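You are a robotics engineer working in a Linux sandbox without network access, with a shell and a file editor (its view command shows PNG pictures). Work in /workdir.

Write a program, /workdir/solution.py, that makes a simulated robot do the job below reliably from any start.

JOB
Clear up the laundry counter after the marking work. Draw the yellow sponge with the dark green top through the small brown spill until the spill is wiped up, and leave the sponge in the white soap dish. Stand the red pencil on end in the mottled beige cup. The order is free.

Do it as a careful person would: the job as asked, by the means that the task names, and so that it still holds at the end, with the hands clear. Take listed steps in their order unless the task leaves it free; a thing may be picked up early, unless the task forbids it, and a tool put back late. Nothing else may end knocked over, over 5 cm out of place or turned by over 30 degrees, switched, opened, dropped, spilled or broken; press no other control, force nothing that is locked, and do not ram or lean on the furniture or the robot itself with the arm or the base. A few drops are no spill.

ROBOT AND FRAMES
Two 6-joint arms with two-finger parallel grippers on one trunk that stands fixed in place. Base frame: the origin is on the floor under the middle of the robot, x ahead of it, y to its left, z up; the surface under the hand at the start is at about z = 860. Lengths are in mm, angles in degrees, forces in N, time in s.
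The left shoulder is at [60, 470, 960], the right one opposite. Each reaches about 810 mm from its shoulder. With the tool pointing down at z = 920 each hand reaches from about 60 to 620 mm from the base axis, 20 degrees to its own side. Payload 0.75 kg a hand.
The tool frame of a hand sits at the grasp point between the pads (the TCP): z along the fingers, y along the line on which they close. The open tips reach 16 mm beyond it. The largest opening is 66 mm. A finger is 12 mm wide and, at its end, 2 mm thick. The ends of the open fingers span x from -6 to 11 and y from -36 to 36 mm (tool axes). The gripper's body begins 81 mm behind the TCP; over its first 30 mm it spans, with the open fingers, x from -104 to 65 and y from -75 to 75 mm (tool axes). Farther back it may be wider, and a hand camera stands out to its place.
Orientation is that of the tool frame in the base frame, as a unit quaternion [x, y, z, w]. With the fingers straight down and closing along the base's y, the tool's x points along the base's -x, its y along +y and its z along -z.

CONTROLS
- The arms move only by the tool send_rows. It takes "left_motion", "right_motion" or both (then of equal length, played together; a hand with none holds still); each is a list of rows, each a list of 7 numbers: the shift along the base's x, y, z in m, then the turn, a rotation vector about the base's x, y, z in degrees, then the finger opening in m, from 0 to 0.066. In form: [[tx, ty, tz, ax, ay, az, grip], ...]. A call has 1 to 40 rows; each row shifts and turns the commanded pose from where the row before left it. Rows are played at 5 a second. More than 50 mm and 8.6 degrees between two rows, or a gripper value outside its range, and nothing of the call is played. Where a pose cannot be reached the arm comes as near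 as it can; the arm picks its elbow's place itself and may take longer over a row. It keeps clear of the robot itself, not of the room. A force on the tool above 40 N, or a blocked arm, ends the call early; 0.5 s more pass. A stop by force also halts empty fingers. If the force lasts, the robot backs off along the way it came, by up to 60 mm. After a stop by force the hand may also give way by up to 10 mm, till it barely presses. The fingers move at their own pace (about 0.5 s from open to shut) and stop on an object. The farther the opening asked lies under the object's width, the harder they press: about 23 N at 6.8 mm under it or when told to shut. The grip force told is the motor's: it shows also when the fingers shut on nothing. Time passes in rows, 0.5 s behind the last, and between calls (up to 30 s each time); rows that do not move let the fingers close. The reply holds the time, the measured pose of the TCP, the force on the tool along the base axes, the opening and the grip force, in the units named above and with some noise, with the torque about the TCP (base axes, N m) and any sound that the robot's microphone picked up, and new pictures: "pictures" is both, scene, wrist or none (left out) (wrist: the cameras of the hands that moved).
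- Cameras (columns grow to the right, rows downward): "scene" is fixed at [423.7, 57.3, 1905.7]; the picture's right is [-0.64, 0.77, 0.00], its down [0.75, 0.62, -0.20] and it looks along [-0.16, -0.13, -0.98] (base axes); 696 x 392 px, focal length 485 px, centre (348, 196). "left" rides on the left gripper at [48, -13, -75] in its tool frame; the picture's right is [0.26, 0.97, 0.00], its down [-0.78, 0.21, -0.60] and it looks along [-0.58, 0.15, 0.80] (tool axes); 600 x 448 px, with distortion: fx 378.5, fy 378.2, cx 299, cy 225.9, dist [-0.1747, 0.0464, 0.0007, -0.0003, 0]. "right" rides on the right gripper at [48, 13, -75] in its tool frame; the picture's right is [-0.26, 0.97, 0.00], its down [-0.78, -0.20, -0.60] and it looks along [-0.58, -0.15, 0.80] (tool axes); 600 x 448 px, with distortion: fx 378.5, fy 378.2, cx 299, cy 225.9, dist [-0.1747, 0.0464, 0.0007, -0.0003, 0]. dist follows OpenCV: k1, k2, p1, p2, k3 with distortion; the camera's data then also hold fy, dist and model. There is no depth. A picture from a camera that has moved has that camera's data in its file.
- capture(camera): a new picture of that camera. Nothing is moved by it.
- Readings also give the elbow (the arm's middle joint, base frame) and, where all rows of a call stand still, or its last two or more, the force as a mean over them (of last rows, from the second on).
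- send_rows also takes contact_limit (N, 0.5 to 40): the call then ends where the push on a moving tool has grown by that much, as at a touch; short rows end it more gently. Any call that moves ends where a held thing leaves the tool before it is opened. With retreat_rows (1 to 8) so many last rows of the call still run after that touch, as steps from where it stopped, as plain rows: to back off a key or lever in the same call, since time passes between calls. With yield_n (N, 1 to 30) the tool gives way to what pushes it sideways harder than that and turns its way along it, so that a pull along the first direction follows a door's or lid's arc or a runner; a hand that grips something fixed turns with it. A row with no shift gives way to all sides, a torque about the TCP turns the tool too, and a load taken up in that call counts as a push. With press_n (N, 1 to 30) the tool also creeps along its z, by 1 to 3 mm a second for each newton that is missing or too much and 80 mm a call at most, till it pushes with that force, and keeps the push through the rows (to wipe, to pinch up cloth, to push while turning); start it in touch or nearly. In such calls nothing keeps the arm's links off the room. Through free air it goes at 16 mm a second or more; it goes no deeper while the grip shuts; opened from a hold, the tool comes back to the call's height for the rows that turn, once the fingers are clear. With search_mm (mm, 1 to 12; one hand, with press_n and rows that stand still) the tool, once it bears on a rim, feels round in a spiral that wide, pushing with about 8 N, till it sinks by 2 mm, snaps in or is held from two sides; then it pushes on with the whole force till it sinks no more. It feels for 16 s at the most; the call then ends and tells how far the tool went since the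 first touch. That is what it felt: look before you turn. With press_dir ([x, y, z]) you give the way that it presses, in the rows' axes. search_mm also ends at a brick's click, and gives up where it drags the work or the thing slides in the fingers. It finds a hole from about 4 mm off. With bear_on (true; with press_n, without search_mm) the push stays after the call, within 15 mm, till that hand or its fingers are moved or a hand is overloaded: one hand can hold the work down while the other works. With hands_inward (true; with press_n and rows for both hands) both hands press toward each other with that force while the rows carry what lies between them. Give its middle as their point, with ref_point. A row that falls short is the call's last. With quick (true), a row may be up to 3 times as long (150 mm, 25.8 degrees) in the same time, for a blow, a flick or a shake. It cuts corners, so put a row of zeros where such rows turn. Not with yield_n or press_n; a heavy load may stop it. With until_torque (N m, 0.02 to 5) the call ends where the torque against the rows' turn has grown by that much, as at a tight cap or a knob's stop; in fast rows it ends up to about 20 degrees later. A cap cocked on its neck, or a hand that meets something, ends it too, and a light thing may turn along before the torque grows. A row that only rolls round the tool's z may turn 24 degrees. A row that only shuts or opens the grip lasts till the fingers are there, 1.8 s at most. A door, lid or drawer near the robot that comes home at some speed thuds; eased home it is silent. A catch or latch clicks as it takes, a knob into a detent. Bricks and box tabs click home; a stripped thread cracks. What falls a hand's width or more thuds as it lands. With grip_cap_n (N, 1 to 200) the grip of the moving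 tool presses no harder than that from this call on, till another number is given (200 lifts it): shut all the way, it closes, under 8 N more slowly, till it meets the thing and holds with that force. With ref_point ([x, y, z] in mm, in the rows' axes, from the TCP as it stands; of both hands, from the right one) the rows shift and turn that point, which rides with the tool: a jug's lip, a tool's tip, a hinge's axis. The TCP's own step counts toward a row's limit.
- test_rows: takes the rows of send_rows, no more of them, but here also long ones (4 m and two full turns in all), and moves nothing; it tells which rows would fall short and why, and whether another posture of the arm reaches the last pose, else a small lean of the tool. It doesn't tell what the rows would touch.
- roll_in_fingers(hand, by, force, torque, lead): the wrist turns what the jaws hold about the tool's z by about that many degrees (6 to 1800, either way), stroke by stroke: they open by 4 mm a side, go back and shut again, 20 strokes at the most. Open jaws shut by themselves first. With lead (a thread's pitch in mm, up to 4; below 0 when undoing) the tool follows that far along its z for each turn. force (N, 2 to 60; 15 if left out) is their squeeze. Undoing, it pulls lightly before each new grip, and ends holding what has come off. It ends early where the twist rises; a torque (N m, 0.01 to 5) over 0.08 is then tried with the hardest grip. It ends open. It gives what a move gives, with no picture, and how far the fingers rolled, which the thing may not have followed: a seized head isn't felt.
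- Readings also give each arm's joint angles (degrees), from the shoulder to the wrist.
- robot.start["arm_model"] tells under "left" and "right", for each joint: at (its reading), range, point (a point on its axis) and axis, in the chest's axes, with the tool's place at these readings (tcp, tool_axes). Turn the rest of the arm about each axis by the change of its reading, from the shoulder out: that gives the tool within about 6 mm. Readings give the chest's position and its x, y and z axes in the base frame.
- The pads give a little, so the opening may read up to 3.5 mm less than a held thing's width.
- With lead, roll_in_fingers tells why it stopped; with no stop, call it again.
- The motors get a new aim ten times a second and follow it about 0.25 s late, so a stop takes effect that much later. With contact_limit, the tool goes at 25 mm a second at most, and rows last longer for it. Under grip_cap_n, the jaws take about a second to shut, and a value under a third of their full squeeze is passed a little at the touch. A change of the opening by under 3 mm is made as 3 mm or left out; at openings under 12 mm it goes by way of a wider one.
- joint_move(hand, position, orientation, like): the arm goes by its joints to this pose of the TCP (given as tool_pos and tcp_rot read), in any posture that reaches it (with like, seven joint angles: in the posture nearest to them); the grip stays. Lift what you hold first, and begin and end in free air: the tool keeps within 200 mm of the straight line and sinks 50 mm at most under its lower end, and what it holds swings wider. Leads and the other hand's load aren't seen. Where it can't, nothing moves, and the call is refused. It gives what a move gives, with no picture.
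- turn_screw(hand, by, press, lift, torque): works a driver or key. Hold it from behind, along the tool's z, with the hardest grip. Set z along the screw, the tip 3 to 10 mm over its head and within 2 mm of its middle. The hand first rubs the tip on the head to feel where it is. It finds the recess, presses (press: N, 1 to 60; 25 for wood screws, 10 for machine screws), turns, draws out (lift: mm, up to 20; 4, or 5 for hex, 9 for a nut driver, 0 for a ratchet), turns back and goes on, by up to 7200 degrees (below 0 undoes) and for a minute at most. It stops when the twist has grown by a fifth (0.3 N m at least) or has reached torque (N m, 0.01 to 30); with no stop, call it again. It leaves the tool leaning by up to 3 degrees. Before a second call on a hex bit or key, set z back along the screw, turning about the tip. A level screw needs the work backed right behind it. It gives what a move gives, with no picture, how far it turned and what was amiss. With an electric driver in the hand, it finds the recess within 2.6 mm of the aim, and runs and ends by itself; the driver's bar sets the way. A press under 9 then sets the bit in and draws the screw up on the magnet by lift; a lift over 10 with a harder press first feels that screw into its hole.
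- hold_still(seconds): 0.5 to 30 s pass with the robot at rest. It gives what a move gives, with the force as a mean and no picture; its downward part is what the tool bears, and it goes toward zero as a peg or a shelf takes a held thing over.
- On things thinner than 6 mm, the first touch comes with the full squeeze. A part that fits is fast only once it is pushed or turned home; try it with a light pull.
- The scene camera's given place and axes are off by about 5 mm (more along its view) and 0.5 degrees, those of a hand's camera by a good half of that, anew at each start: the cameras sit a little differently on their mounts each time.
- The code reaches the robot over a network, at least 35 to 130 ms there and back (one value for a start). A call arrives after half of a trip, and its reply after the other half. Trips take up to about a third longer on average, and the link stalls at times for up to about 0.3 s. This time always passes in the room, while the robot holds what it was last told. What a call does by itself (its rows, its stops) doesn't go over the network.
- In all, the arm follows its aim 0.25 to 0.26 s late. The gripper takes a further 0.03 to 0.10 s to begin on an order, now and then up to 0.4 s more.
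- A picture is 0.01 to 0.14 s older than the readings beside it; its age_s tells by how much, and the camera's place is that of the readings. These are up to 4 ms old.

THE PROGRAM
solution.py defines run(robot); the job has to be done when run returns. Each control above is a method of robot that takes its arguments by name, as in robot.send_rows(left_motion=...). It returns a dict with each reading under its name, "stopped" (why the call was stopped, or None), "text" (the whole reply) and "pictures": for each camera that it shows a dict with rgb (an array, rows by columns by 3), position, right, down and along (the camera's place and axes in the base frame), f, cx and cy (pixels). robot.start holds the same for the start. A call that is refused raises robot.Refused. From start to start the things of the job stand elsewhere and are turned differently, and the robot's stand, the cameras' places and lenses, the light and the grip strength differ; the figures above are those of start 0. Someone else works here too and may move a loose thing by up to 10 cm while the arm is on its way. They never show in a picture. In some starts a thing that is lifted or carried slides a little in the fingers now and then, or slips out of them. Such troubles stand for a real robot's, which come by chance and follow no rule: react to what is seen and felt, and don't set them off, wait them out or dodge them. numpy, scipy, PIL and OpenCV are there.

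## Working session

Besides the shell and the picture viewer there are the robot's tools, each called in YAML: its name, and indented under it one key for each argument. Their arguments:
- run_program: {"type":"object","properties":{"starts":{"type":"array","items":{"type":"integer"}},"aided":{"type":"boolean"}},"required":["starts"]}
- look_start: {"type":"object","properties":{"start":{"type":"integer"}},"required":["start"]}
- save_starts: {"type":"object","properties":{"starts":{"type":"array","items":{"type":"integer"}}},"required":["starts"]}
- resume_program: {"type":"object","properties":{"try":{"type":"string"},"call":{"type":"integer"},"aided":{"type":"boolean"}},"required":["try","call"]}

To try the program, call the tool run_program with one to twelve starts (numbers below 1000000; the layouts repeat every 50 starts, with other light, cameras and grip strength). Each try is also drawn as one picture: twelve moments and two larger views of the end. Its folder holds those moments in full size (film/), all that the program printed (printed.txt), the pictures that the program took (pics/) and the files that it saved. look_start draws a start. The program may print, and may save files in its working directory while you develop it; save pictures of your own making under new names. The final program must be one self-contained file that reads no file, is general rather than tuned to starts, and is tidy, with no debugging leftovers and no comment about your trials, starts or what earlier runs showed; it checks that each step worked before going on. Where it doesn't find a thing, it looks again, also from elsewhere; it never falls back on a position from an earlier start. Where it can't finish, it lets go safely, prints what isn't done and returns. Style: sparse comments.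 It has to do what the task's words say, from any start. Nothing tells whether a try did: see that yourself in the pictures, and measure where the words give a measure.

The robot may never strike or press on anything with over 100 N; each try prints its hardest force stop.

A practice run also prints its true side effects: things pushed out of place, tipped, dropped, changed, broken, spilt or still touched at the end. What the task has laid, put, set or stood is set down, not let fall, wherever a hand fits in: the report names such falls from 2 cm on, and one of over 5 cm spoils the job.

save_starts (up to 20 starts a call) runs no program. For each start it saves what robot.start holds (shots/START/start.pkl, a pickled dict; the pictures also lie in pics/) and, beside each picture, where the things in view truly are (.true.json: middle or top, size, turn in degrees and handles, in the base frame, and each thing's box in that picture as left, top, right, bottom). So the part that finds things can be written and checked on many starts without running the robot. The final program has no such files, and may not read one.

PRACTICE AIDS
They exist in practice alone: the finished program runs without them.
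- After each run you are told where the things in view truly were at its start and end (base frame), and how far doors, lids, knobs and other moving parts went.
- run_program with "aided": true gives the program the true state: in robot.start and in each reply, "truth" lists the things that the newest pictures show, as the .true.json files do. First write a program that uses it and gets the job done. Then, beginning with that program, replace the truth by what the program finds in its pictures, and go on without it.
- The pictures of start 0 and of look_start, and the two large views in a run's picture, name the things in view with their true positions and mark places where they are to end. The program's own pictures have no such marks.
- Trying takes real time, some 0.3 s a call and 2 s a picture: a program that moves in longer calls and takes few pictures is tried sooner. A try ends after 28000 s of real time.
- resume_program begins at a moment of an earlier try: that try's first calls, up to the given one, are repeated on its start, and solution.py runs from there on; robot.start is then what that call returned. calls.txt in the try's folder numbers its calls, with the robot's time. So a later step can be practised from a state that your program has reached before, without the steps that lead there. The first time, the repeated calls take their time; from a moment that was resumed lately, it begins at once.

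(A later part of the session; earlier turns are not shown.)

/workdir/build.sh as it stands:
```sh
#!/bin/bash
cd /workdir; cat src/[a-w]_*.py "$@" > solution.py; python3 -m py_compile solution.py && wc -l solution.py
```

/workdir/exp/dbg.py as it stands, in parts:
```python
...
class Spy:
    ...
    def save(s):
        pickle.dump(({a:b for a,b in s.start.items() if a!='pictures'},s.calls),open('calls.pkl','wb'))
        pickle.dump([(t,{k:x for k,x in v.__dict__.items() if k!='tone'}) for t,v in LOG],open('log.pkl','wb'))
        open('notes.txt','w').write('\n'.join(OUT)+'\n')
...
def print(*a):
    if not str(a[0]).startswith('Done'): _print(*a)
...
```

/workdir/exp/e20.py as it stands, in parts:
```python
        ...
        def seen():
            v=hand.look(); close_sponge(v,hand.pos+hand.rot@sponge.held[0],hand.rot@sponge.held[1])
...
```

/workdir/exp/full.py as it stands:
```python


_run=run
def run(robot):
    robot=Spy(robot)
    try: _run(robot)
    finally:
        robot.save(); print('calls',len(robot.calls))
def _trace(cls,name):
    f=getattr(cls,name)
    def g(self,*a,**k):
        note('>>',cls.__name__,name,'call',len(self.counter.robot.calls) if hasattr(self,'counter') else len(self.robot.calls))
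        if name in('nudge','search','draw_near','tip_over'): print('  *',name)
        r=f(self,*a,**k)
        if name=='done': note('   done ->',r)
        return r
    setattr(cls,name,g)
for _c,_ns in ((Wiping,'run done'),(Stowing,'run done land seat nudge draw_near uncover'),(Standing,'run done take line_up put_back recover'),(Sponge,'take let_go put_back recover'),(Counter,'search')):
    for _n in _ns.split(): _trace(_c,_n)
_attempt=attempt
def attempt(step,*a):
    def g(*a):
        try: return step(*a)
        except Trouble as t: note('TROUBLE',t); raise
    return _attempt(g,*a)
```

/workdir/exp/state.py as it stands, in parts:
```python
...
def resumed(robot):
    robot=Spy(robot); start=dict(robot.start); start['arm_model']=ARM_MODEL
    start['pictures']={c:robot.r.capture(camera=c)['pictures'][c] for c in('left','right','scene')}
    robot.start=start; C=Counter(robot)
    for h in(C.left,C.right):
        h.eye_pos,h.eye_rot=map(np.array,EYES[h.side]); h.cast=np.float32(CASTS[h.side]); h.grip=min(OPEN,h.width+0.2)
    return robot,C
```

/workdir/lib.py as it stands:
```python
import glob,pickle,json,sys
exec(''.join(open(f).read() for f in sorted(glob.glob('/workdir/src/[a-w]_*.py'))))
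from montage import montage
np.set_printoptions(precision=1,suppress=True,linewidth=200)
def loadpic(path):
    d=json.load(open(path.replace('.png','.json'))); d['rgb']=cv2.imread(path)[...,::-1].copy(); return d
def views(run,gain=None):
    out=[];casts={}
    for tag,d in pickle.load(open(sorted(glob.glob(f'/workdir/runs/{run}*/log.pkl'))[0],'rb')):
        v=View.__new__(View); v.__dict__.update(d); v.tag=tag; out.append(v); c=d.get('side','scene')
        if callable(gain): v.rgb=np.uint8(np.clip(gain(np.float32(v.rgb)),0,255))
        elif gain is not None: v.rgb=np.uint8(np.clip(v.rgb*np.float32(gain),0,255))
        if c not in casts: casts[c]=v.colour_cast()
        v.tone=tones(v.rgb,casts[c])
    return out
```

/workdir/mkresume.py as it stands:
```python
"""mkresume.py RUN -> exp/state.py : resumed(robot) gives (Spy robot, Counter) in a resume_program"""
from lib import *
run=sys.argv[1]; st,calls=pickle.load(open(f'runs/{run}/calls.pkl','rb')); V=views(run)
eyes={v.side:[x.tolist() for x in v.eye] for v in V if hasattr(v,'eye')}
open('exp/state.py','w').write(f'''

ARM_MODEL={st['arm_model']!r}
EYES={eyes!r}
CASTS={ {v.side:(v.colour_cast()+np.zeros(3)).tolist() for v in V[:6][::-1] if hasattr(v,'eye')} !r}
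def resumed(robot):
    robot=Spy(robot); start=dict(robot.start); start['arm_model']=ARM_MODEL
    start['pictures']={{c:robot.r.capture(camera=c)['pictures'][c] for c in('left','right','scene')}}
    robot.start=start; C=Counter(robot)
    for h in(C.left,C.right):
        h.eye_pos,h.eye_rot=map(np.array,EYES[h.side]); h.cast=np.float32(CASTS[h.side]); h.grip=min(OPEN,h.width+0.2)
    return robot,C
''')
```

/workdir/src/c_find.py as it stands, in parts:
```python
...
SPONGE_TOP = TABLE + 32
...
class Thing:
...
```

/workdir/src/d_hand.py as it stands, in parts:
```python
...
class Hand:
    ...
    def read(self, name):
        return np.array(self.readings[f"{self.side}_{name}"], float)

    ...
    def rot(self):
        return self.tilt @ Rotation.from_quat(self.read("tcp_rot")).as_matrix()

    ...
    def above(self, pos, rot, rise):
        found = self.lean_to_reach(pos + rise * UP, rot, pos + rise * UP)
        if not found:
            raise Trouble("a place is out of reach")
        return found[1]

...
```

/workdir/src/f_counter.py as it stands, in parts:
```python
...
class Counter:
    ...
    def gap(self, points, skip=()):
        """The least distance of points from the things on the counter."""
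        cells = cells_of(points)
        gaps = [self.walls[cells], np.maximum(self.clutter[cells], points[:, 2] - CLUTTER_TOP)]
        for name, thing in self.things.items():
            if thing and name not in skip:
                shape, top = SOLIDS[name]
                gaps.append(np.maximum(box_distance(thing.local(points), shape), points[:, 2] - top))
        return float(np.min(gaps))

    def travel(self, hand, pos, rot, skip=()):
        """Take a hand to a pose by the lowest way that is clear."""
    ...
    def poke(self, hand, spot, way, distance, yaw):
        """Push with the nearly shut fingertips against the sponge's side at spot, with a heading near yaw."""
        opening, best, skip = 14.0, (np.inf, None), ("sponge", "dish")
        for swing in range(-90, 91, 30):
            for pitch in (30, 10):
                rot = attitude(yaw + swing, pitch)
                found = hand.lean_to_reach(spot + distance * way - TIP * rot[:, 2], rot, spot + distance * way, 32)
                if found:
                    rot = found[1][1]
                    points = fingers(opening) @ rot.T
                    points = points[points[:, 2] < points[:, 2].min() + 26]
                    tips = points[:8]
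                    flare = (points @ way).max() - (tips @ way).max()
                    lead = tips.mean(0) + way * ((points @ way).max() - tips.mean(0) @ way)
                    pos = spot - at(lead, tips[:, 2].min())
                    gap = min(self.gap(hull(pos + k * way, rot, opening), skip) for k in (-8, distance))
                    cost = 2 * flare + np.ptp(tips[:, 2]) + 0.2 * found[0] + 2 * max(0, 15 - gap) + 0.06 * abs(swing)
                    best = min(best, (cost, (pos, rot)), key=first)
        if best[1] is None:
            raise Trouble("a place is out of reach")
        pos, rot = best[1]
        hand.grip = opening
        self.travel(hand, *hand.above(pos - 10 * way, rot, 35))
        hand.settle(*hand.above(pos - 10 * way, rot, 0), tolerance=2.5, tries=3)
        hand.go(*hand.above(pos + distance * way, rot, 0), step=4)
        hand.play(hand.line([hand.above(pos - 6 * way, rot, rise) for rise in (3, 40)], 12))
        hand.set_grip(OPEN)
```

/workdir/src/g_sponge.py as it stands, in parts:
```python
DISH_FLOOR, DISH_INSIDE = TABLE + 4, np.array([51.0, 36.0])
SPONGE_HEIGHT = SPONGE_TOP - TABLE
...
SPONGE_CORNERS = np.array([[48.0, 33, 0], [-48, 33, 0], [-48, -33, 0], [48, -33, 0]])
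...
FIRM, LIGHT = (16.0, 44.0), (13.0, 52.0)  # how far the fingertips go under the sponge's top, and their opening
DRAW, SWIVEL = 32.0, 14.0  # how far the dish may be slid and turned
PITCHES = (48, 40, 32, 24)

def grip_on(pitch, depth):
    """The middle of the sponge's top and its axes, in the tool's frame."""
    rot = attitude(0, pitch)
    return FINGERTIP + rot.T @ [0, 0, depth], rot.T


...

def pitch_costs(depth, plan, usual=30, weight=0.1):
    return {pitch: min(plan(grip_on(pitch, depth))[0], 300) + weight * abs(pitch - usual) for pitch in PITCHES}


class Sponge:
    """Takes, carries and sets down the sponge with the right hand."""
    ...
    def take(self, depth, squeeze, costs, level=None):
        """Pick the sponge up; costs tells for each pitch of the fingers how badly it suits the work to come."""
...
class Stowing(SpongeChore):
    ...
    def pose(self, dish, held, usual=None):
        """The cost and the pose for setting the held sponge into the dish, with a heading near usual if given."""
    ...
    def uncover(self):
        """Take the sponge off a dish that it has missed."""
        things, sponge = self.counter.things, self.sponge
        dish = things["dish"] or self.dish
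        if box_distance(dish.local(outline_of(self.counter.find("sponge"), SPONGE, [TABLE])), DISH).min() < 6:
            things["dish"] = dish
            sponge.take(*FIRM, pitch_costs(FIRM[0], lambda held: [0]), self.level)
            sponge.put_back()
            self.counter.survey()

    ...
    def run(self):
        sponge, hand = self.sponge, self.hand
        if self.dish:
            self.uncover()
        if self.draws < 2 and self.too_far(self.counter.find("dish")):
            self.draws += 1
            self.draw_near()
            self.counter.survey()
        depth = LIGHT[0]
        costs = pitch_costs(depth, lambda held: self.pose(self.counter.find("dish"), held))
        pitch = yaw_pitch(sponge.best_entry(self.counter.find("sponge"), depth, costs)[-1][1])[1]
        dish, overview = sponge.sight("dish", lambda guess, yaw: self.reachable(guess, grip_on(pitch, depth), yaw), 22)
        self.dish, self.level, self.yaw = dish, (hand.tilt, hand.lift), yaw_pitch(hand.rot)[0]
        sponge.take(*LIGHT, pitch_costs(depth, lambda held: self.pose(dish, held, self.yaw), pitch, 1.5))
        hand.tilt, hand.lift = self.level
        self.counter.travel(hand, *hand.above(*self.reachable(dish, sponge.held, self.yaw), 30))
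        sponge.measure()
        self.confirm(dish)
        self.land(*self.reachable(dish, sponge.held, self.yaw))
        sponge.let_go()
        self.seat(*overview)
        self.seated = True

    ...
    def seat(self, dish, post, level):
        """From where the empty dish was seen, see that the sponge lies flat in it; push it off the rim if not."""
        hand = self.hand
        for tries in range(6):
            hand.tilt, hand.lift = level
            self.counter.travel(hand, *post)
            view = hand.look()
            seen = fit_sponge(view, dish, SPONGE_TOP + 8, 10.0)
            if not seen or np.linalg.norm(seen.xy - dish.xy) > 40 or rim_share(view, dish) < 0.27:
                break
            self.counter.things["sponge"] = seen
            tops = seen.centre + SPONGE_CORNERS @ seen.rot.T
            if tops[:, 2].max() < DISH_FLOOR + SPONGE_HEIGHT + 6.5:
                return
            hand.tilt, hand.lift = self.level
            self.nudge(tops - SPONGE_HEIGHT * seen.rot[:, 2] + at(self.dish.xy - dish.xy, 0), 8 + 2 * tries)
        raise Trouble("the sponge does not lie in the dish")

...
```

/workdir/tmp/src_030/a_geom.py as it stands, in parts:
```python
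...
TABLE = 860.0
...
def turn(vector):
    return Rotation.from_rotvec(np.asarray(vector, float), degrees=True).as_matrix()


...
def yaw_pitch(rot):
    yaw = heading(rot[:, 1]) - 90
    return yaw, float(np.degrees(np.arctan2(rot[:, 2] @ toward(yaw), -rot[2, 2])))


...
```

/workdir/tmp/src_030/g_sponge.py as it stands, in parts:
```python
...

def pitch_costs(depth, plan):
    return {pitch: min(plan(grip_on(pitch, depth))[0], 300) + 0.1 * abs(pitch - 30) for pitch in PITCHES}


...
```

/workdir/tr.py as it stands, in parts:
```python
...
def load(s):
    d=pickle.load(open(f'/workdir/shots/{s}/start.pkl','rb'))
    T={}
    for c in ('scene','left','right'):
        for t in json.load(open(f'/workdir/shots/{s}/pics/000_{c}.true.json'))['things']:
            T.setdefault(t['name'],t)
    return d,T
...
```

```bash
cd /workdir && cp -r src tmp/src_044 && cat src/c_find.py
```

```text
CELL = 2.0
CORNER = np.array([200.0, -500.0])
GRID = CORNER + CELL * np.dstack(np.mgrid[:290, :510])

SPONGE = (47.5, 32.5, 7.0)  # half length, half width, corner radius
SPONGE_TOP = TABLE + 32
DISH = (55.0, 40.0, 20.0)
DISH_TOP = TABLE + 16
PENCIL_HALF, PAINT_HALF, PENCIL_RADIUS = 65.0, 51.0, 4.5
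CUP_RADIUS, CUP_INSIDE, CUP_TOP, CUP_FLOOR = 35.5, 31.5, TABLE + 90, TABLE + 7


class Thing:
    def __init__(self, xy, yaw=0.0, score=1.0):
        self.xy, self.yaw, self.score = np.array(xy[:2], float), float(yaw), float(score)

    def local(self, xy):
        return (np.asarray(xy)[..., :2] - self.xy) @ turn([0, 0, self.yaw])[:2, :2]


def cells_of(points):
    return tuple(np.clip(np.int32((points[:, :2] - CORNER) / CELL), 0, np.array(GRID.shape[:2]) - 1).T)


def box_distance(local, shape):
    """Signed distance from a rounded rectangle."""
    over = np.abs(local) - np.array(shape[:2]) + shape[2]
    return np.linalg.norm(np.maximum(over, 0), axis=-1) + np.minimum(over.max(-1), 0) - shape[2]


def green(tone):
    return ramp(tone[..., 0], -0.3, -0.8) * ramp(tone[..., 1], -0.25, 0.0)


def greenish(tone):
    """Dark green, also where it is seen at a slant and looks pale."""
    return (ramp(tone[..., 0] - 0.5 * np.minimum(tone[..., 1], 0), -0.13, -0.38)
            * ramp(tone[..., 2] + 1.5 * np.minimum(tone[..., 1], 0.25), 0.14, -0.04))


def deep_green(tone):
    """Tells the sponge from a green cloth in shadow."""
    return greenish(tone) * ramp(tone[..., 2] + 3 * (tone[..., 0] + tone[..., 1]), -1.6, -2.6)


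def grey(tone):
    return ramp(tone[..., 1], -0.05, -0.19) * ramp(np.abs(tone[..., 0] + 0.12), 0.26, 0.16)


def white(tone):
    return grey(tone) * ramp(tone[..., 2], -1.2, -0.6)


def red(tone):
    return ramp(tone[..., 0] - 0.55 * np.maximum(tone[..., 1], 0), 0.2, 0.55)


def brown(tone):
    return ramp(tone[..., 1], 0.25, 0.6) * ramp(tone[..., 0], 0.12, 0.3) * (1 - red(tone))


def wooden(tone):
    """Bare counter, in light or in shadow."""
    shade = np.clip(-tone[..., 2], 0, 1.2)
    return (ramp(np.abs(tone[..., 0] - 0.06 * shade), 0.2, 0.12)
            * ramp(np.abs(tone[..., 1] - 0.07 * shade - 0.03), 0.24, 0.15)
            * ramp(tone[..., 2], -2.2, -1.7))


def from_above(view, score, z):
    """score and the seen area, resampled onto the counter's grid at height z."""
    uv = view.project(np.dstack([GRID, np.full(GRID.shape[:2], z)]))
    seen = np.float32(sample(view.free, uv) > 0.99)
    return sample(np.float32(score), uv) * seen, seen


def best_box(view, score, z, shape, inner, outer, allowed, step=6, in_view=0.0):
    """The best place for a rounded rectangle with score in the band inner and none in outer."""
    score, seen = from_above(view, score, z)
    reach = int((np.hypot(*shape[:2]) + outer[1]) / CELL) + 1
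    offsets = CELL * np.dstack(np.mgrid[-reach:reach + 1, -reach:reach + 1])
    best = Thing((0, 0), 0, -1)
    for yaw in range(0, 180, step):
        distance = box_distance(Thing((0, 0), yaw).local(offsets), shape)
        means = []
        for (low, high), least in ((inner, 0.8), (outer, 0.3)):
            kernel = np.float32((distance > low) & (distance <= high))
            total, share = (cv2.filter2D(image, -1, kernel / kernel.sum(), borderType=cv2.BORDER_CONSTANT)
                            for image in (score, seen))
            means.append(total / np.maximum(share, least))
        fit = (means[0] - 1.3 * means[1] - 1.5 * np.maximum(in_view - share, 0)) * allowed
        cell = np.unravel_index(np.argmax(fit), fit.shape)
        if fit[cell] > best.score:
            best = Thing(GRID[cell], yaw, fit[cell])
    return best


def region(near=None, radius=160.0):
    inside = (GRID[..., 0] > 240) & (GRID[..., 0] < 730) & (np.abs(GRID[..., 1]) < 470)
    return inside if near is None else inside & (np.linalg.norm(GRID - near, axis=2) < radius)


def find_sponge(view, allowed):
    allowed = allowed & (GRID[..., 1] < 330)
    found = best_box(view, green(view.tone), SPONGE_TOP, SPONGE, (-99, -2), (4, 12), allowed)
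    return found if found.score > 0.55 else None


def find_dish(view, allowed):
    found = best_box(view, white(view.tone), DISH_TOP - 4, DISH, (-99, -2), (4, 12), allowed, in_view=0.85)
    return found if found.score > 0.68 else None


def find_pencil(view, allowed):
    score = red(view.tone)
    shape, allowed = (PAINT_HALF, 3.0, 0.0), allowed & (GRID[..., 1] > GRID[..., 0] - 650)
    found = best_box(view, score, TABLE + PENCIL_RADIUS, shape, (-99, 0), (6, 12), allowed, 4)
    if found.score < 0.5:
        return None
    weight = from_above(view, score, TABLE + PENCIL_RADIUS)[0]
    weight *= box_distance(found.local(GRID), (PAINT_HALF + 15, 10.0, 0.0)) < 0
    points, weight = GRID[weight > 0.3], weight[weight > 0.3]
    middle = np.average(points, 0, weight)
    axis = np.linalg.eigh(np.cov(points.T, aweights=weight))[1][:, 1]
    ends = np.percentile((points - middle) @ axis, [1, 99])
    return Thing(middle + axis * ends.mean(), heading(axis), found.score)


def ring(radius, count=48):
    angles = np.linspace(0, 2 * np.pi, count, endpoint=False)
    return radius * np.c_[np.cos(angles), np.sin(angles)]


def cup_outline(view, xy, rot=None, pos=None):
    """Points on the cup's silhouette, and points just outside them."""
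    eye = view.pos if pos is None else pos
    normals = ring(1.0)
    facing = normals @ (eye[:2] - xy) > CUP_RADIUS
    z = np.where(facing, TABLE + 2, CUP_TOP)
    radius = np.where(facing, CUP_RADIUS - 1.5, CUP_RADIUS)[:, None]
    return [view.project(np.c_[xy + normals * (radius + out), z], rot, pos) for out in (0, 1)]


def find_cup(view, allowed):
    """A pale ring at the rim's height, round a darker inside, on a grey body that stands on wood."""
    light, seen = from_above(view, view.tone[..., 2], CUP_TOP)
    pale = from_above(view, white(view.tone), CUP_TOP)[0]
    votes = np.zeros_like(light)
    for normal in ring(1.0, 32):
        def shifted(image, radius):
            shift = np.float32([[1, 0, -normal[1] * radius / CELL], [0, 1, -normal[0] * radius / CELL]])
            return cv2.warpAffine(image, shift, image.shape[::-1])
        rim = np.maximum(shifted(light, CUP_RADIUS - 1), shifted(light, CUP_RADIUS - 3))
        rise = ramp(rim - shifted(light, CUP_RADIUS - 8), 0.0, 0.2) * shifted(seen, CUP_RADIUS - 8)
        votes += rise * shifted(pale, CUP_RADIUS - 2) / 32
    votes *= allowed
    peaks = np.argwhere((votes == ndimage.maximum_filter(votes, 9)) & (votes > 0.2))
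    best, body, wood = None, np.float32(1 - wooden(view.tone)), np.float32(wooden(view.tone))
    for cell in sorted(map(tuple, peaks), key=lambda c: -votes[c])[:12]:
        near = tuple(slice(max(c - 2, 0), c + 3) for c in cell)
        weight = np.maximum(votes[near] - 0.7 * votes[cell], 0).ravel()
        xy = np.average(GRID[near].reshape(-1, 2), 0, weight)
        edge, outside = cup_outline(view, xy)
        filled = sample(body, (edge - 5 * (outside - edge))[None]).mean()
        alone = sample(wood, (edge + 7 * (outside - edge))[None]).mean()
        score = votes[cell] * (0.4 + 0.6 * filled) * (0.4 + 0.6 * alone)
        if score > 0.3 and (best is None or score > best.score):
            best = Thing(xy, 0, score)
    return best


def find_spill(view, allowed, least=250.0):
    """The grid points of the largest brown patch that lies on wood, or None."""
    wet = (from_above(view, brown(view.tone), TABLE)[0] > 0.5) & allowed
    wood = from_above(view, wooden(view.tone), TABLE)[0]
    labels, count = ndimage.label(ndimage.binary_opening(wet))
    best = None
    for label in range(1, count + 1):
        patch = labels == label
        area = patch.sum() * CELL ** 2
        if least < area < 12000 and (best is None or patch.sum() > len(best)):
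            around = ndimage.binary_dilation(patch, iterations=5) & ~ndimage.binary_dilation(patch, iterations=2)
            if wood[around].mean() > 0.65:
                best = GRID[patch]
    return best


def residue(view, spill):
    """The points of a spill that still look browner than the wood round about, and of any patch nearby."""
    tone, middle, cells = view.tone, spill.mean(0), cells_of(spill)
    stain = from_above(view, tone[..., 0] + tone[..., 1] + 0.13 * np.minimum(tone[..., 2], 0), TABLE)[0]
    wood = from_above(view, wooden(tone), TABLE)[0] > 0.5
    if wood[cells].mean() < 0.7:
        return spill
    left = spill[cv2.GaussianBlur(stain, (0, 0), 1.0)[cells] > np.median(stain[region(middle, 80) & wood]) + 0.25]
    patch = find_spill(view, region(middle, 110), 30)
    left = left if patch is None else np.vstack([left, patch])
    return left if len(left) > 3 else left[:0]
```

```bash
cd /workdir && cat src/h_pencil.py; python r8.py 30 | tail -32
```

```text
PINCH, GRIP_AT = 30.0, 40.0  # the opening round the pencil, and how far from its middle it is held
HANG = PENCIL_HALF + GRIP_AT
HOVER, BOTTOM = 32.0, CUP_FLOOR + 2 - CUP_TOP  # heights of its lower end over the cup's rim
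PAD = np.array([3.0, 0.0, TIP - PENCIL_RADIUS])


class Standing:
    """The left hand takes the pencil near one end and swings it upright; the right one watches it go in."""
    task = "standing the pencil in the cup"

    def __init__(self, counter):
        self.counter, self.hand, self.watcher = counter, counter.left, counter.right
        self.held = self.taken_from = None
        self.stood = False

    def grasp_cost(self, pos, rot):
        """A fingertip that goes down beyond the counter's edge would catch on it."""
        hand, (yaw, pitch) = self.hand, yaw_pitch(rot)
        gap = self.counter.gap(hull(pos, rot, PINCH), ("pencil",))
        tips = pos + fingers(PINCH) @ rot.T
        beyond = self.counter.front + 14 - tips[tips[:, 2] < TABLE + 2, 0].min()
        return (2 * max(0, 20 - gap) + 2 * max(0, beyond) + 60 * abs(rot[2, 1]) + 0.3 * abs(pitch + 5)
                + 0.04 * abs(wrap(yaw - hand.outward(pos))) + 0.04 * abs(wrap(yaw - yaw_pitch(hand.rot)[0])))

    def grasp(self, pencil, turns=(0, 180)):
        """The best pose with the fingertips on the counter and the pencil's long end under the camera."""
        hand, options = self.hand, []
        for yaw in np.add(pencil.yaw, turns):
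            spot = at(pencil.xy, TABLE + PENCIL_RADIUS) + GRIP_AT * toward(yaw)
            for pitch in (0, -15):
                for roll in (0, 12, -12):
                    rot = turn(roll * toward(yaw)) @ attitude(yaw, pitch)
                    found = hand.lean_to_reach(spot + 10 * UP - rot @ PAD, rot, spot, 32)
                    if found:
                        rot = found[1][1]
                        pos = spot - rot @ PAD
                        pos[2] += TABLE - (pos + fingers(2 * PENCIL_RADIUS) @ rot.T)[:, 2].min()
                        options.append((self.grasp_cost(pos, rot), (pos, rot)))
        if not options:
            raise Trouble("the pencil is out of reach")
        return min(options, key=first)[1]

    def sight(self):
        hand, guess = self.hand, self.counter.find("pencil")
        pos, rot = self.grasp(guess)
        points = outline_of(guess, (PENCIL_HALF, 15.0, 0.0), (TABLE,))
        view = self.counter.vantage(hand, points, at(guess.xy, TABLE + 110), attitude(yaw_pitch(rot)[0], 0), 30)
        pencil = find_pencil(view, region(guess.xy, 60))
        if not pencil:
            raise Trouble("the pencil is not where it was")
        self.counter.shift_all(pencil.xy - guess.xy)
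        self.counter.things["pencil"] = pencil
        pos, rot = self.grasp(pencil)
        self.counter.travel(hand, *hand.above(pos, rot, 38), ("pencil",))
        pencil = fit_pencil(hand.look(), pencil, yaw_pitch(rot)[0])
        if not pencil:
            raise Trouble("the pencil is not where it was")
        self.counter.things["pencil"] = pencil
        return pencil

    def take(self):
        hand = self.hand
        self.taken_from = self.grasp(self.sight(), [0])
        hand.grip = PINCH
        hand.touch_down(*self.taken_from)
        hand.set_grip(0, 3)
        if not (hand.holds and 6 < hand.width < 12):
            raise Trouble("the fingers missed the pencil")
        self.hold(-toward(yaw_pitch(hand.rot)[0]))
        self.counter.things["pencil"] = None
        hand.go(*hand.above(hand.pos, hand.rot, 25), step=10)

    def hold(self, way):
        """Note the way in which the long end points from the fingers."""
        self.held = way @ self.hand.rot
        self.hand.load = [PAD + np.linspace(HANG - 2 * PENCIL_HALF, HANG, 14)[:, None] * self.held]

    def let_go(self):
        self.held, self.hand.load = None, []
        self.hand.set_grip(PINCH, 4)

    def put_back(self):
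        hand, (pos, rot) = self.hand, self.taken_from
        way = rot @ self.held
        rot = turn(np.degrees(np.arcsin(-way[2])) * toward(heading(way) - 90)) @ rot
        self.counter.travel(hand, *hand.above(pos, rot, 30))
        hand.go(pos - 3 * UP, rot, step=6)
        self.let_go()

    def upright(self, rim, yaw, slant, heights):
        """Poses with the pencil's end at heights over the rim, on a slanting line through the middle of the cup."""
        rot = attitude(yaw, 90 - slant - np.degrees(np.arctan2(self.held[2], self.held[0])))
        way = rot @ self.held
        return [(rim - 40 * UP + way * ((z + 40) / way[2] - HANG) - rot @ PAD, rot) for z in heights]

    def approach(self, rim):
        """The heading and slant with which the pencil goes into the cup."""
        hand, options = self.hand, []
        for swing, slant in itertools.product(range(-80, 81, 10), (0, 6, 12, 18)):
            yaw = hand.outward(rim) + swing
            poses = self.upright(rim, yaw, slant, (HOVER + 15, 0, BOTTOM))
            postures = [hand.posture(*pose) for pose in poses]
            if min(map(hand.kin.margin, postures)) > 8 and all(hand.reaches(*pose) for pose in poses):
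                points = hull(*poses[-1], PINCH)
                gap = min(self.counter.gap(points, ("cup",)), points[:, 2].min() - TABLE)
                bend, twist = min(joints[4] for joints in postures), max(abs(joints[3]) for joints in postures)
                cost = (0.5 * slant + max(0, yaw_pitch(poses[0][1])[1] - 86) + 2 * max(0, 35 - gap) + max(0, 35 - bend)
                        + 0.1 * (abs(swing) + twist) + 0.3 * max(0, 90 - wrap(self.watcher.outward(rim) - yaw)))
                options.append((cost, yaw, slant))
        if not options:
            raise Trouble("the cup is out of reach")
        return min(options)[1:]

    def posts(self, cup):
        """Two poses from which the watching hand sees the cup and the pencil over it."""
        watcher, busy = self.watcher, hull(self.hand.pos, self.hand.rot, PINCH)
        busy, aim, options = np.vstack([busy, busy - 100 * UP]), at(cup.xy, CUP_TOP + 25), []
        for swing in range(-40, 41, 10):
            yaw = watcher.outward(cup.xy) + swing
            for distance, pitch in itertools.product(range(300, 560, 20), (22, 30, 38)):
                rot = attitude(yaw, pitch)
                pos = aim - distance * rot @ watcher.eye_rot[:, 2] - rot @ watcher.eye_pos
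                if watcher.reaches(pos, rot):
                    points = hull(pos, rot, OPEN)
                    apart = np.linalg.norm(points[::3, None] - busy[::3], axis=2).min()
                    if apart > 70 and self.counter.gap(points) > 30:
                        hidden = max(0, 65 - abs(wrap(yaw - yaw_pitch(self.hand.rot)[0])))
                        options.append((distance + 2 * pitch + 10 * hidden + 0.3 * abs(swing), swing, (pos, rot)))
                        break
        pairs = [(a[0] + b[0], [a[2], b[2]]) for a in options for b in options if b[1] - a[1] >= 30]
        if not pairs:
            raise Trouble("there is no place to look from")
        return min(pairs, key=first)[1]

    def watch(self, post):
        """The watching hand's view from a post, and the cup in it."""
        self.counter.travel(self.watcher, *post)
        view, guess = self.watcher.look(), self.counter.things["cup"]
        cup = fit_cup(view, guess)
        if not cup or np.linalg.norm(cup.xy - guess.xy) > 45:
            raise Trouble("the cup is not where it was")
        return view, cup

    def line_up(self):
        """Bring the pencil over the cup; the way in, and the cup as the watching hand sees it."""
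        hand, counter, cup = self.hand, self.counter, self.counter.find("cup")
        rim = at(cup.xy, CUP_TOP)
        yaw, slant = self.approach(rim)
        counter.travel(hand, *self.upright(rim, yaw, slant, [HOVER])[0])
        posts = self.posts(cup)
        for _ in range(4):
            sights = [self.watch(post) for post in posts]
            seen = hanging_pencil([seen_from(view, cup.centre, cup.rot) for view, cup in sights])
            if not hand.holds:
                raise Trouble("the pencil left the fingers")
            if seen:
                end, way = seen
                self.hold(way)
                rim = hand.pos + hand.rot @ PAD + HANG * way - end
                over, *way_in = self.upright(rim, yaw, slant, (HOVER, 12, BOTTOM))
                near = np.linalg.norm((over[0] - hand.pos)[:2]) < 24 and np.linalg.norm(turn_of(over[1] @ hand.rot.T)) < 9
                hand.play(hand.line([(hand.pos + max(0, 15 - end[2]) * UP, hand.rot), over], 12))
                if near:
                    return way_in, sights[-1][1]
        raise Trouble("the pencil could not be lined up with the cup")

    def run(self):
        hand = self.hand
        if not hand.load:
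            self.take()
        (mouth, bottom), cup = self.line_up()
        hand.settle(*mouth, tolerance=2.5, tries=3)
        if hand.go(*bottom, step=7) or not pencil_in_cup(self.watcher.look(), cup):
            hand.go(*hand.above(*mouth, 25), step=12)
            raise Trouble("the pencil did not go into the cup")
        hand.settle(*bottom, tolerance=2.5, tries=2)
        self.let_go()
        hand.go(*hand.above(hand.pos - 55 * toward(yaw_pitch(hand.rot)[0]), hand.rot, 25), step=10)
        self.stood = pencil_in_cup(self.watcher.look(), cup)

    def done(self):
        pencil, cup = self.counter.things["pencil"], self.counter.find("cup")
        lying = pencil and pencil.score > 0.7 and (not self.taken_from or np.linalg.norm(pencil.xy - cup.xy) > 80)
        if self.hand.load or lying:
            self.stood = False
        elif not self.stood:
            self.stood = pencil_in_cup(*self.watch(self.posts(cup)[1]))
            self.counter.park(self.watcher)
        return self.stood

    def recover(self):
        if not (self.hand.load and self.hand.holds):
            self.let_go()
            self.counter.withdraw(self.hand)

    def give_up(self):
        if self.hand.load and self.hand.holds:
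            self.put_back()
        self.recover()
24 035_start23 -1.0 [ 7. -7.  6.] [-14.   1.] [0.8, -1.5] [] 1
24 035_start30 0.0 [  5. -11.   8.] [-15.  -7.] [-0.8, -0.5] [] 3
32 039_start1 1.0 [ 4. -8. -0.] [15.  1.] [-0.1, -0.4] [] 5
32 039_start4 1.0 [5. 4. 2.] [15.  0.] [-1.1, -2.1] [(3.2, -0.9, -0.4), (3.1, 0.0, 1.0)] 1
40 035_start22 3.0 [-3.  1. -2.] [1. 0.] [0.8, -0.7] [] 0
40 035_start28 0.0 [-2.  1.  0.] [-0.  1.] [0.3, -0.9] [] 0
40 035_start33 1.0 [ 6. -0. -4.] [ 1. -0.] None [] 0
40 042_start75 2.0 [ 2.  2. -1.] [1. 0.] [1.6, -2.4] [] 0
40 042_start87 1.0 [ 5.  3. -2.] [-0. -0.] [2.5, -1.9] [] 0
40 043_start74 17.0 [ 0. -1. -4.] [ 1. -1.] [1.2, 0.5] [] 0
48 034_start24 9.0 [ 1. -3. -3.] [ 0. -1.] None [] 0
48 042_start52 5.0 [ 3.  1. -3.] [-0. -1.] None [] 0
48 044_start66 2.0 [10. -5.  9.] [-13.  -8.] None [(3.3, -1.0, 0.0)] 1
24 10 rim 0 nudged 2
32 34 rim 1 nudged 2
40 6 rim 0 nudged 0
48 3 rim 1 nudged 1
```

```bash
cd /workdir && python - <<'E'
import re
def sub(f,a,b,n=1):
    s=open(f).read(); assert s.count(a)==n,(f,a,s.count(a)); open(f,'w').write(s.replace(a,b))
sub('src/c_find.py','''class Thing:
    def __init__''','''class Thing:
    raised = 0.0  # how much higher than usual it reaches

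    def __init__''')
sub('src/f_counter.py','points[:, 2] - top))','points[:, 2] - top - thing.raised))')
sub('src/f_counter.py','self.travel(hand, *hand.above(pos - 10 * way, rot, 35))','self.travel(hand, *hand.above(pos - 10 * way, rot, 60))')
sub('src/f_counter.py','for rise in (3, 40)], 12))','for rise in (3, 60)], 12))')
sub('src/g_sponge.py','''            self.counter.things["sponge"] = seen
            tops = seen.centre + SPONGE_CORNERS @ seen.rot.T
            if tops[:, 2].max() < DISH_FLOOR + SPONGE_HEIGHT + 6.5:
''','''            tops = seen.centre + SPONGE_CORNERS @ seen.rot.T
            self.counter.things["sponge"], seen.raised = seen, tops[:, 2].max() - SPONGE_TOP
            if seen.raised < DISH_FLOOR - TABLE + 6.5:
''')
sub('src/g_sponge.py','PITCHES = (48, 40, 32, 24)','PITCHES = {48: 10.0, 40: 1.0, 32: 0.0, 24: 2.0}  # with their costs: from 48 the camera sees the held sponge edge-on')
sub('src/g_sponge.py','''def pitch_costs(depth, plan, usual=30, weight=0.1):
    return {pitch: min(plan(grip_on(pitch, depth))[0], 300) + weight * abs(pitch - usual) for pitch in PITCHES}
''','''def pitch_costs(depth, plan):
    return {pitch: min(plan(grip_on(pitch, depth))[0], 300) + cost for pitch, cost in PITCHES.items()}
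''')
sub('src/g_sponge.py','''        sponge.take(*LIGHT, pitch_costs(depth, lambda held: self.pose(dish, held, self.yaw), pitch, 1.5))
''','''        costs = pitch_costs(depth, lambda held: self.pose(dish, held, self.yaw))
        sponge.take(*LIGHT, {other: cost + 1.5 * abs(other - pitch) for other, cost in costs.items()})
''')
sub('src/g_sponge.py','pitch_costs(FIRM[0], lambda held: [0])','PITCHES')
E
cat > exp/e26.py <<'E'


def run(robot):
    robot,C=resumed(robot)
    try:
        sp=Sponge(C); S=Stowing(sp); R=C.right; C.front=330
        R.tilt,R.lift=turn(LEVEL0[0]),LEVEL0[1]
        print(R.pos,yaw_pitch(R.rot))
        dish=Thing((573.9,-92.5),155.74); S.dish=Thing(DISHXY,155.0); S.level=(turn(LEVEL1[0]),LEVEL1[1]); S.yaw=-25
        C.things={'dish':dish,'sponge':None}
        S.seat(dish,(R.pos,R.rot),(R.tilt,R.lift)); print('seated')
    finally: robot.save(); print('calls',len(robot.calls))
E
python - <<'E'
from lib import *
st,calls=pickle.load(open('runs/044_start66/calls.pkl','rb')); V=views('044_start66')
from scipy.spatial.transform import Rotation as Ro
for i,c in((31,93),(29,88),(19,52),(20,54)):
    v=V[i]; rd=calls[c-1][2]; rot=Ro.from_quat(rd['right_tcp_rot']).as_matrix()
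    print(i,Ro.from_matrix(v.tool[1]@rot.T).as_rotvec(degrees=True),v.tool[0]-rd['right_tool_pos'])
print(V[19].args, V[31].args)
E
```

```text
31 [-2.9 -2.8 -0. ] [ 0.   0.  -0.4]
29 [-1.4 -2.7 -0. ] [0.  0.  8.7]
19 [-1.3 -2.5 -0. ] [0.  0.  8.2]
20 [-1.4 -2.7 -0. ] [0.  0.  8.7]
('close_dish', array([571.7, -97.8, 876. ]), array([[-0.9, -0.4,  0. ],
       [ 0.4, -0.9,  0. ],
       [ 0. ,  0. ,  1. ]])) ('fit_sponge', (array([574.3, -92.3]), 155.74413796153476), 900.0, 10.0)
```

```bash
cd /workdir && diff -r src tmp/src_044; cat exp/e26.py; cat exp/trace.py
```

```text
diff -r src/c_find.py tmp/src_044/c_find.py
16,17d15
<     raised = 0.0  # how much higher than usual it reaches
< 
diff -r src/f_counter.py tmp/src_044/f_counter.py
128c128
<                 gaps.append(np.maximum(box_distance(thing.local(points), shape), points[:, 2] - top - thing.raised))
---
>                 gaps.append(np.maximum(box_distance(thing.local(points), shape), points[:, 2] - top))
199c199
<         self.travel(hand, *hand.above(pos - 10 * way, rot, 60))
---
>         self.travel(hand, *hand.above(pos - 10 * way, rot, 35))
202c202
<         hand.play(hand.line([hand.above(pos - 6 * way, rot, rise) for rise in (3, 60)], 12))
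---
>         hand.play(hand.line([hand.above(pos - 6 * way, rot, rise) for rise in (3, 40)], 12))
diff -r src/g_sponge.py tmp/src_044/g_sponge.py
10c10
< PITCHES = {48: 10.0, 40: 1.0, 32: 0.0, 24: 2.0}  # with their costs: from 48 the camera sees the held sponge edge-on
---
> PITCHES = (48, 40, 32, 24)
24,25c24,25
< def pitch_costs(depth, plan):
<     return {pitch: min(plan(grip_on(pitch, depth))[0], 300) + cost for pitch, cost in PITCHES.items()}
---
> def pitch_costs(depth, plan, usual=30, weight=0.1):
>     return {pitch: min(plan(grip_on(pitch, depth))[0], 300) + weight * abs(pitch - usual) for pitch in PITCHES}
329c329
<             sponge.take(*FIRM, PITCHES, self.level)
---
>             sponge.take(*FIRM, pitch_costs(FIRM[0], lambda held: [0]), self.level)
379,380c379
<         costs = pitch_costs(depth, lambda held: self.pose(dish, held, self.yaw))
<         sponge.take(*LIGHT, {other: cost + 1.5 * abs(other - pitch) for other, cost in costs.items()})
---
>         sponge.take(*LIGHT, pitch_costs(depth, lambda held: self.pose(dish, held, self.yaw), pitch, 1.5))
421a421
>             self.counter.things["sponge"] = seen
423,424c423
<             self.counter.things["sponge"], seen.raised = seen, tops[:, 2].max() - SPONGE_TOP
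<             if seen.raised < DISH_FLOOR - TABLE + 6.5:
---
>             if tops[:, 2].max() < DISH_FLOOR + SPONGE_HEIGHT + 6.5:


def run(robot):
    robot,C=resumed(robot)
    try:
        sp=Sponge(C); S=Stowing(sp); R=C.right; C.front=330
        R.tilt,R.lift=turn(LEVEL0[0]),LEVEL0[1]
        print(R.pos,yaw_pitch(R.rot))
        dish=Thing((573.9,-92.5),155.74); S.dish=Thing(DISHXY,155.0); S.level=(turn(LEVEL1[0]),LEVEL1[1]); S.yaw=-25
        C.things={'dish':dish,'sponge':None}
        S.seat(dish,(R.pos,R.rot),(R.tilt,R.lift)); print('seated')
    finally: robot.save(); print('calls',len(robot.calls))
def _trace(cls,name):
    f=getattr(cls,name)
    def g(self,*a,**k):
        note('>>',cls.__name__,name,'call',len(self.counter.robot.calls) if hasattr(self,'counter') else len(self.robot.calls))
        if name in('nudge','search','draw_near','tip_over'): print('  *',name)
        r=f(self,*a,**k)
        if name=='done': note('   done ->',r)
        return r
    setattr(cls,name,g)
for _c,_ns in ((Wiping,'run done'),(Stowing,'run done land seat nudge draw_near uncover'),(Standing,'run done take line_up put_back recover'),(Sponge,'take let_go put_back recover'),(Counter,'search')):
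    for _n in _ns.split(): _trace(_c,_n)
_attempt=attempt
def attempt(step,*a):
    def g(*a):
        try: return step(*a)
        except Trouble as t: note('TROUBLE',t); raise
    return _attempt(g,*a)
```

```bash
cd /workdir && sed -i 's/^def run(robot):/LEVEL0=([-2.9,-2.8,0],-0.4); LEVEL1=([-1.4,-2.7,0],8.7); DISHXY=(572.4,-98.4)\ndef run(robot):/' exp/e26.py && python mkresume.py 044_start66 && ./build.sh exp/dbg.py exp/state.py exp/trace.py exp/e26.py && sed -n 88,96p runs/044_start66/calls.txt | cut -c1-160
```

```text
1982 solution.py
88 152.0 s send_rows
89 153.8 s send_rows
90 156.4 s send_rows
91 157.2 s send_rows
92 159.3 s send_rows
93 160.1 s send_rows
94 165.3 s send_rows
95 166.3 s send_rows
96 167.1 s send_rows
```

resume_program:
  try: "044_start66"
  call: 93

```text
start 66: the program ran to its end; ended at 196 s after 23 calls; force stops 0; side effects: none; picture: runs/045_start66/film.png
truly, at the start (base frame, mm): sponge middle [384.0, -56.0, 876.0]; soap dish middle [573.0, -92.0, 868.0], turned 155.0 degrees; eye pencil middle [379.0, 67.0, 864.0], turned -107.0 degrees; brush cup middle [446.0, 364.0, 905.0], turned -145.0 degrees; ultrasonic cleaner start button middle [571.0, 370.0, 909.0], slid to -0.0 (shut 0.0, open 4.0); green wiping cloth middle [462.0, -372.0, 863.0], its own corners [[363.0, -268.0, 863.0], [357.0, -466.0, 863.0], [556.0, -472.0, 864.0], [562.0, -275.0, 865.0]], 100% lying open; ultrasonic cleaner lid middle [658.0, 410.0, 984.0], turned to -0.0 degrees (shut 0.0, open 105.0)
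truly, at the end (base frame, mm): sponge middle [571.0, -84.0, 880.0]; soap dish middle [572.0, -86.0, 868.0], turned 156.0 degrees; eye pencil middle [379.0, 67.0, 864.0], turned -107.0 degrees; brush cup middle [446.0, 364.0, 905.0], turned -145.0 degrees; green wiping cloth middle [462.0, -372.0, 863.0], its own corners [[363.0, -268.0, 863.0], [357.0, -466.0, 863.0], [556.0, -472.0, 864.0], [562.0, -275.0, 865.0]], 100% lying open; battery charger middle [700.0, 150.0, 875.0], turned -90.0 degrees; hand vacuum middle [800.0, -159.0, 936.0], turned -90.0 degrees; hand vacuum power button middle [800.0, -239.0, 1012.0], slid to -0.0 (shut 0.0, open 2.0); mixing cup middle [470.0, 650.0, 903.0], turned -90.0 degrees; ultrasonic cleaner start button middle [571.0, 370.0, 909.0], slid to -0.0 (shut 0.0, open 4.0)
truly, parts that move: ultrasonic cleaner start button slides from 0 (shut) to 4 (open) mm: -0 at the start, -0 to -0 on the way, -0 at the end; ultrasonic cleaner lid turns from 0 (shut) to 105 (open) degrees: -0 at the start, -0 to -0 on the way, -0 at the end; towel warmer door turns from 0 (shut) to 110 (open) degrees: 0 at the start, 0 to 0 on the way, 0 at the end; battery charger spring contact slides from 0 (shut) to 4 (open) mm: -0 at the start, -0 to -0 on the way, -0 at the end; hand vacuum power button slides from 0 (shut) to 2 (open) mm: -0 at the start, -0 to -0 on the way, -0 at the end; cleaning cupboard right door turns from 0 (shut) to 100 (open) degrees: 0 at the start, 0 to 0 on the way, 0 at the end
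[465.3 -75.1 990.6] (-24.584712899514187, 18.61872252598411)
  * nudge
  * nudge
seated
calls 20
```

```bash
cd /workdir && ./build.sh exp/dbg.py exp/full.py
ls runs | tail -3; cat ev.py | head -40
```

```text
1965 solution.py
044_start64
044_start66
045_start66
"""summary of runs: troubles, rooms, last lines"""
import sys,glob,re
for r in sorted(glob.glob(f'runs/{sys.argv[1]}*')):
    L=open(r+'/notes.txt').read().split('\n')
    print('==',r)
    for i,l in enumerate(L):
        if 'ROOM' in l or 'TROUBLE' in l or 'None' in l and 'fit_held' not in l or 'nudge' in l: print('  ',i,l[:150])
        if 'seat' in l and 'right' in l: print('  ',i,re.sub(r'np.float64|array','',L[i+1])[:150])
```

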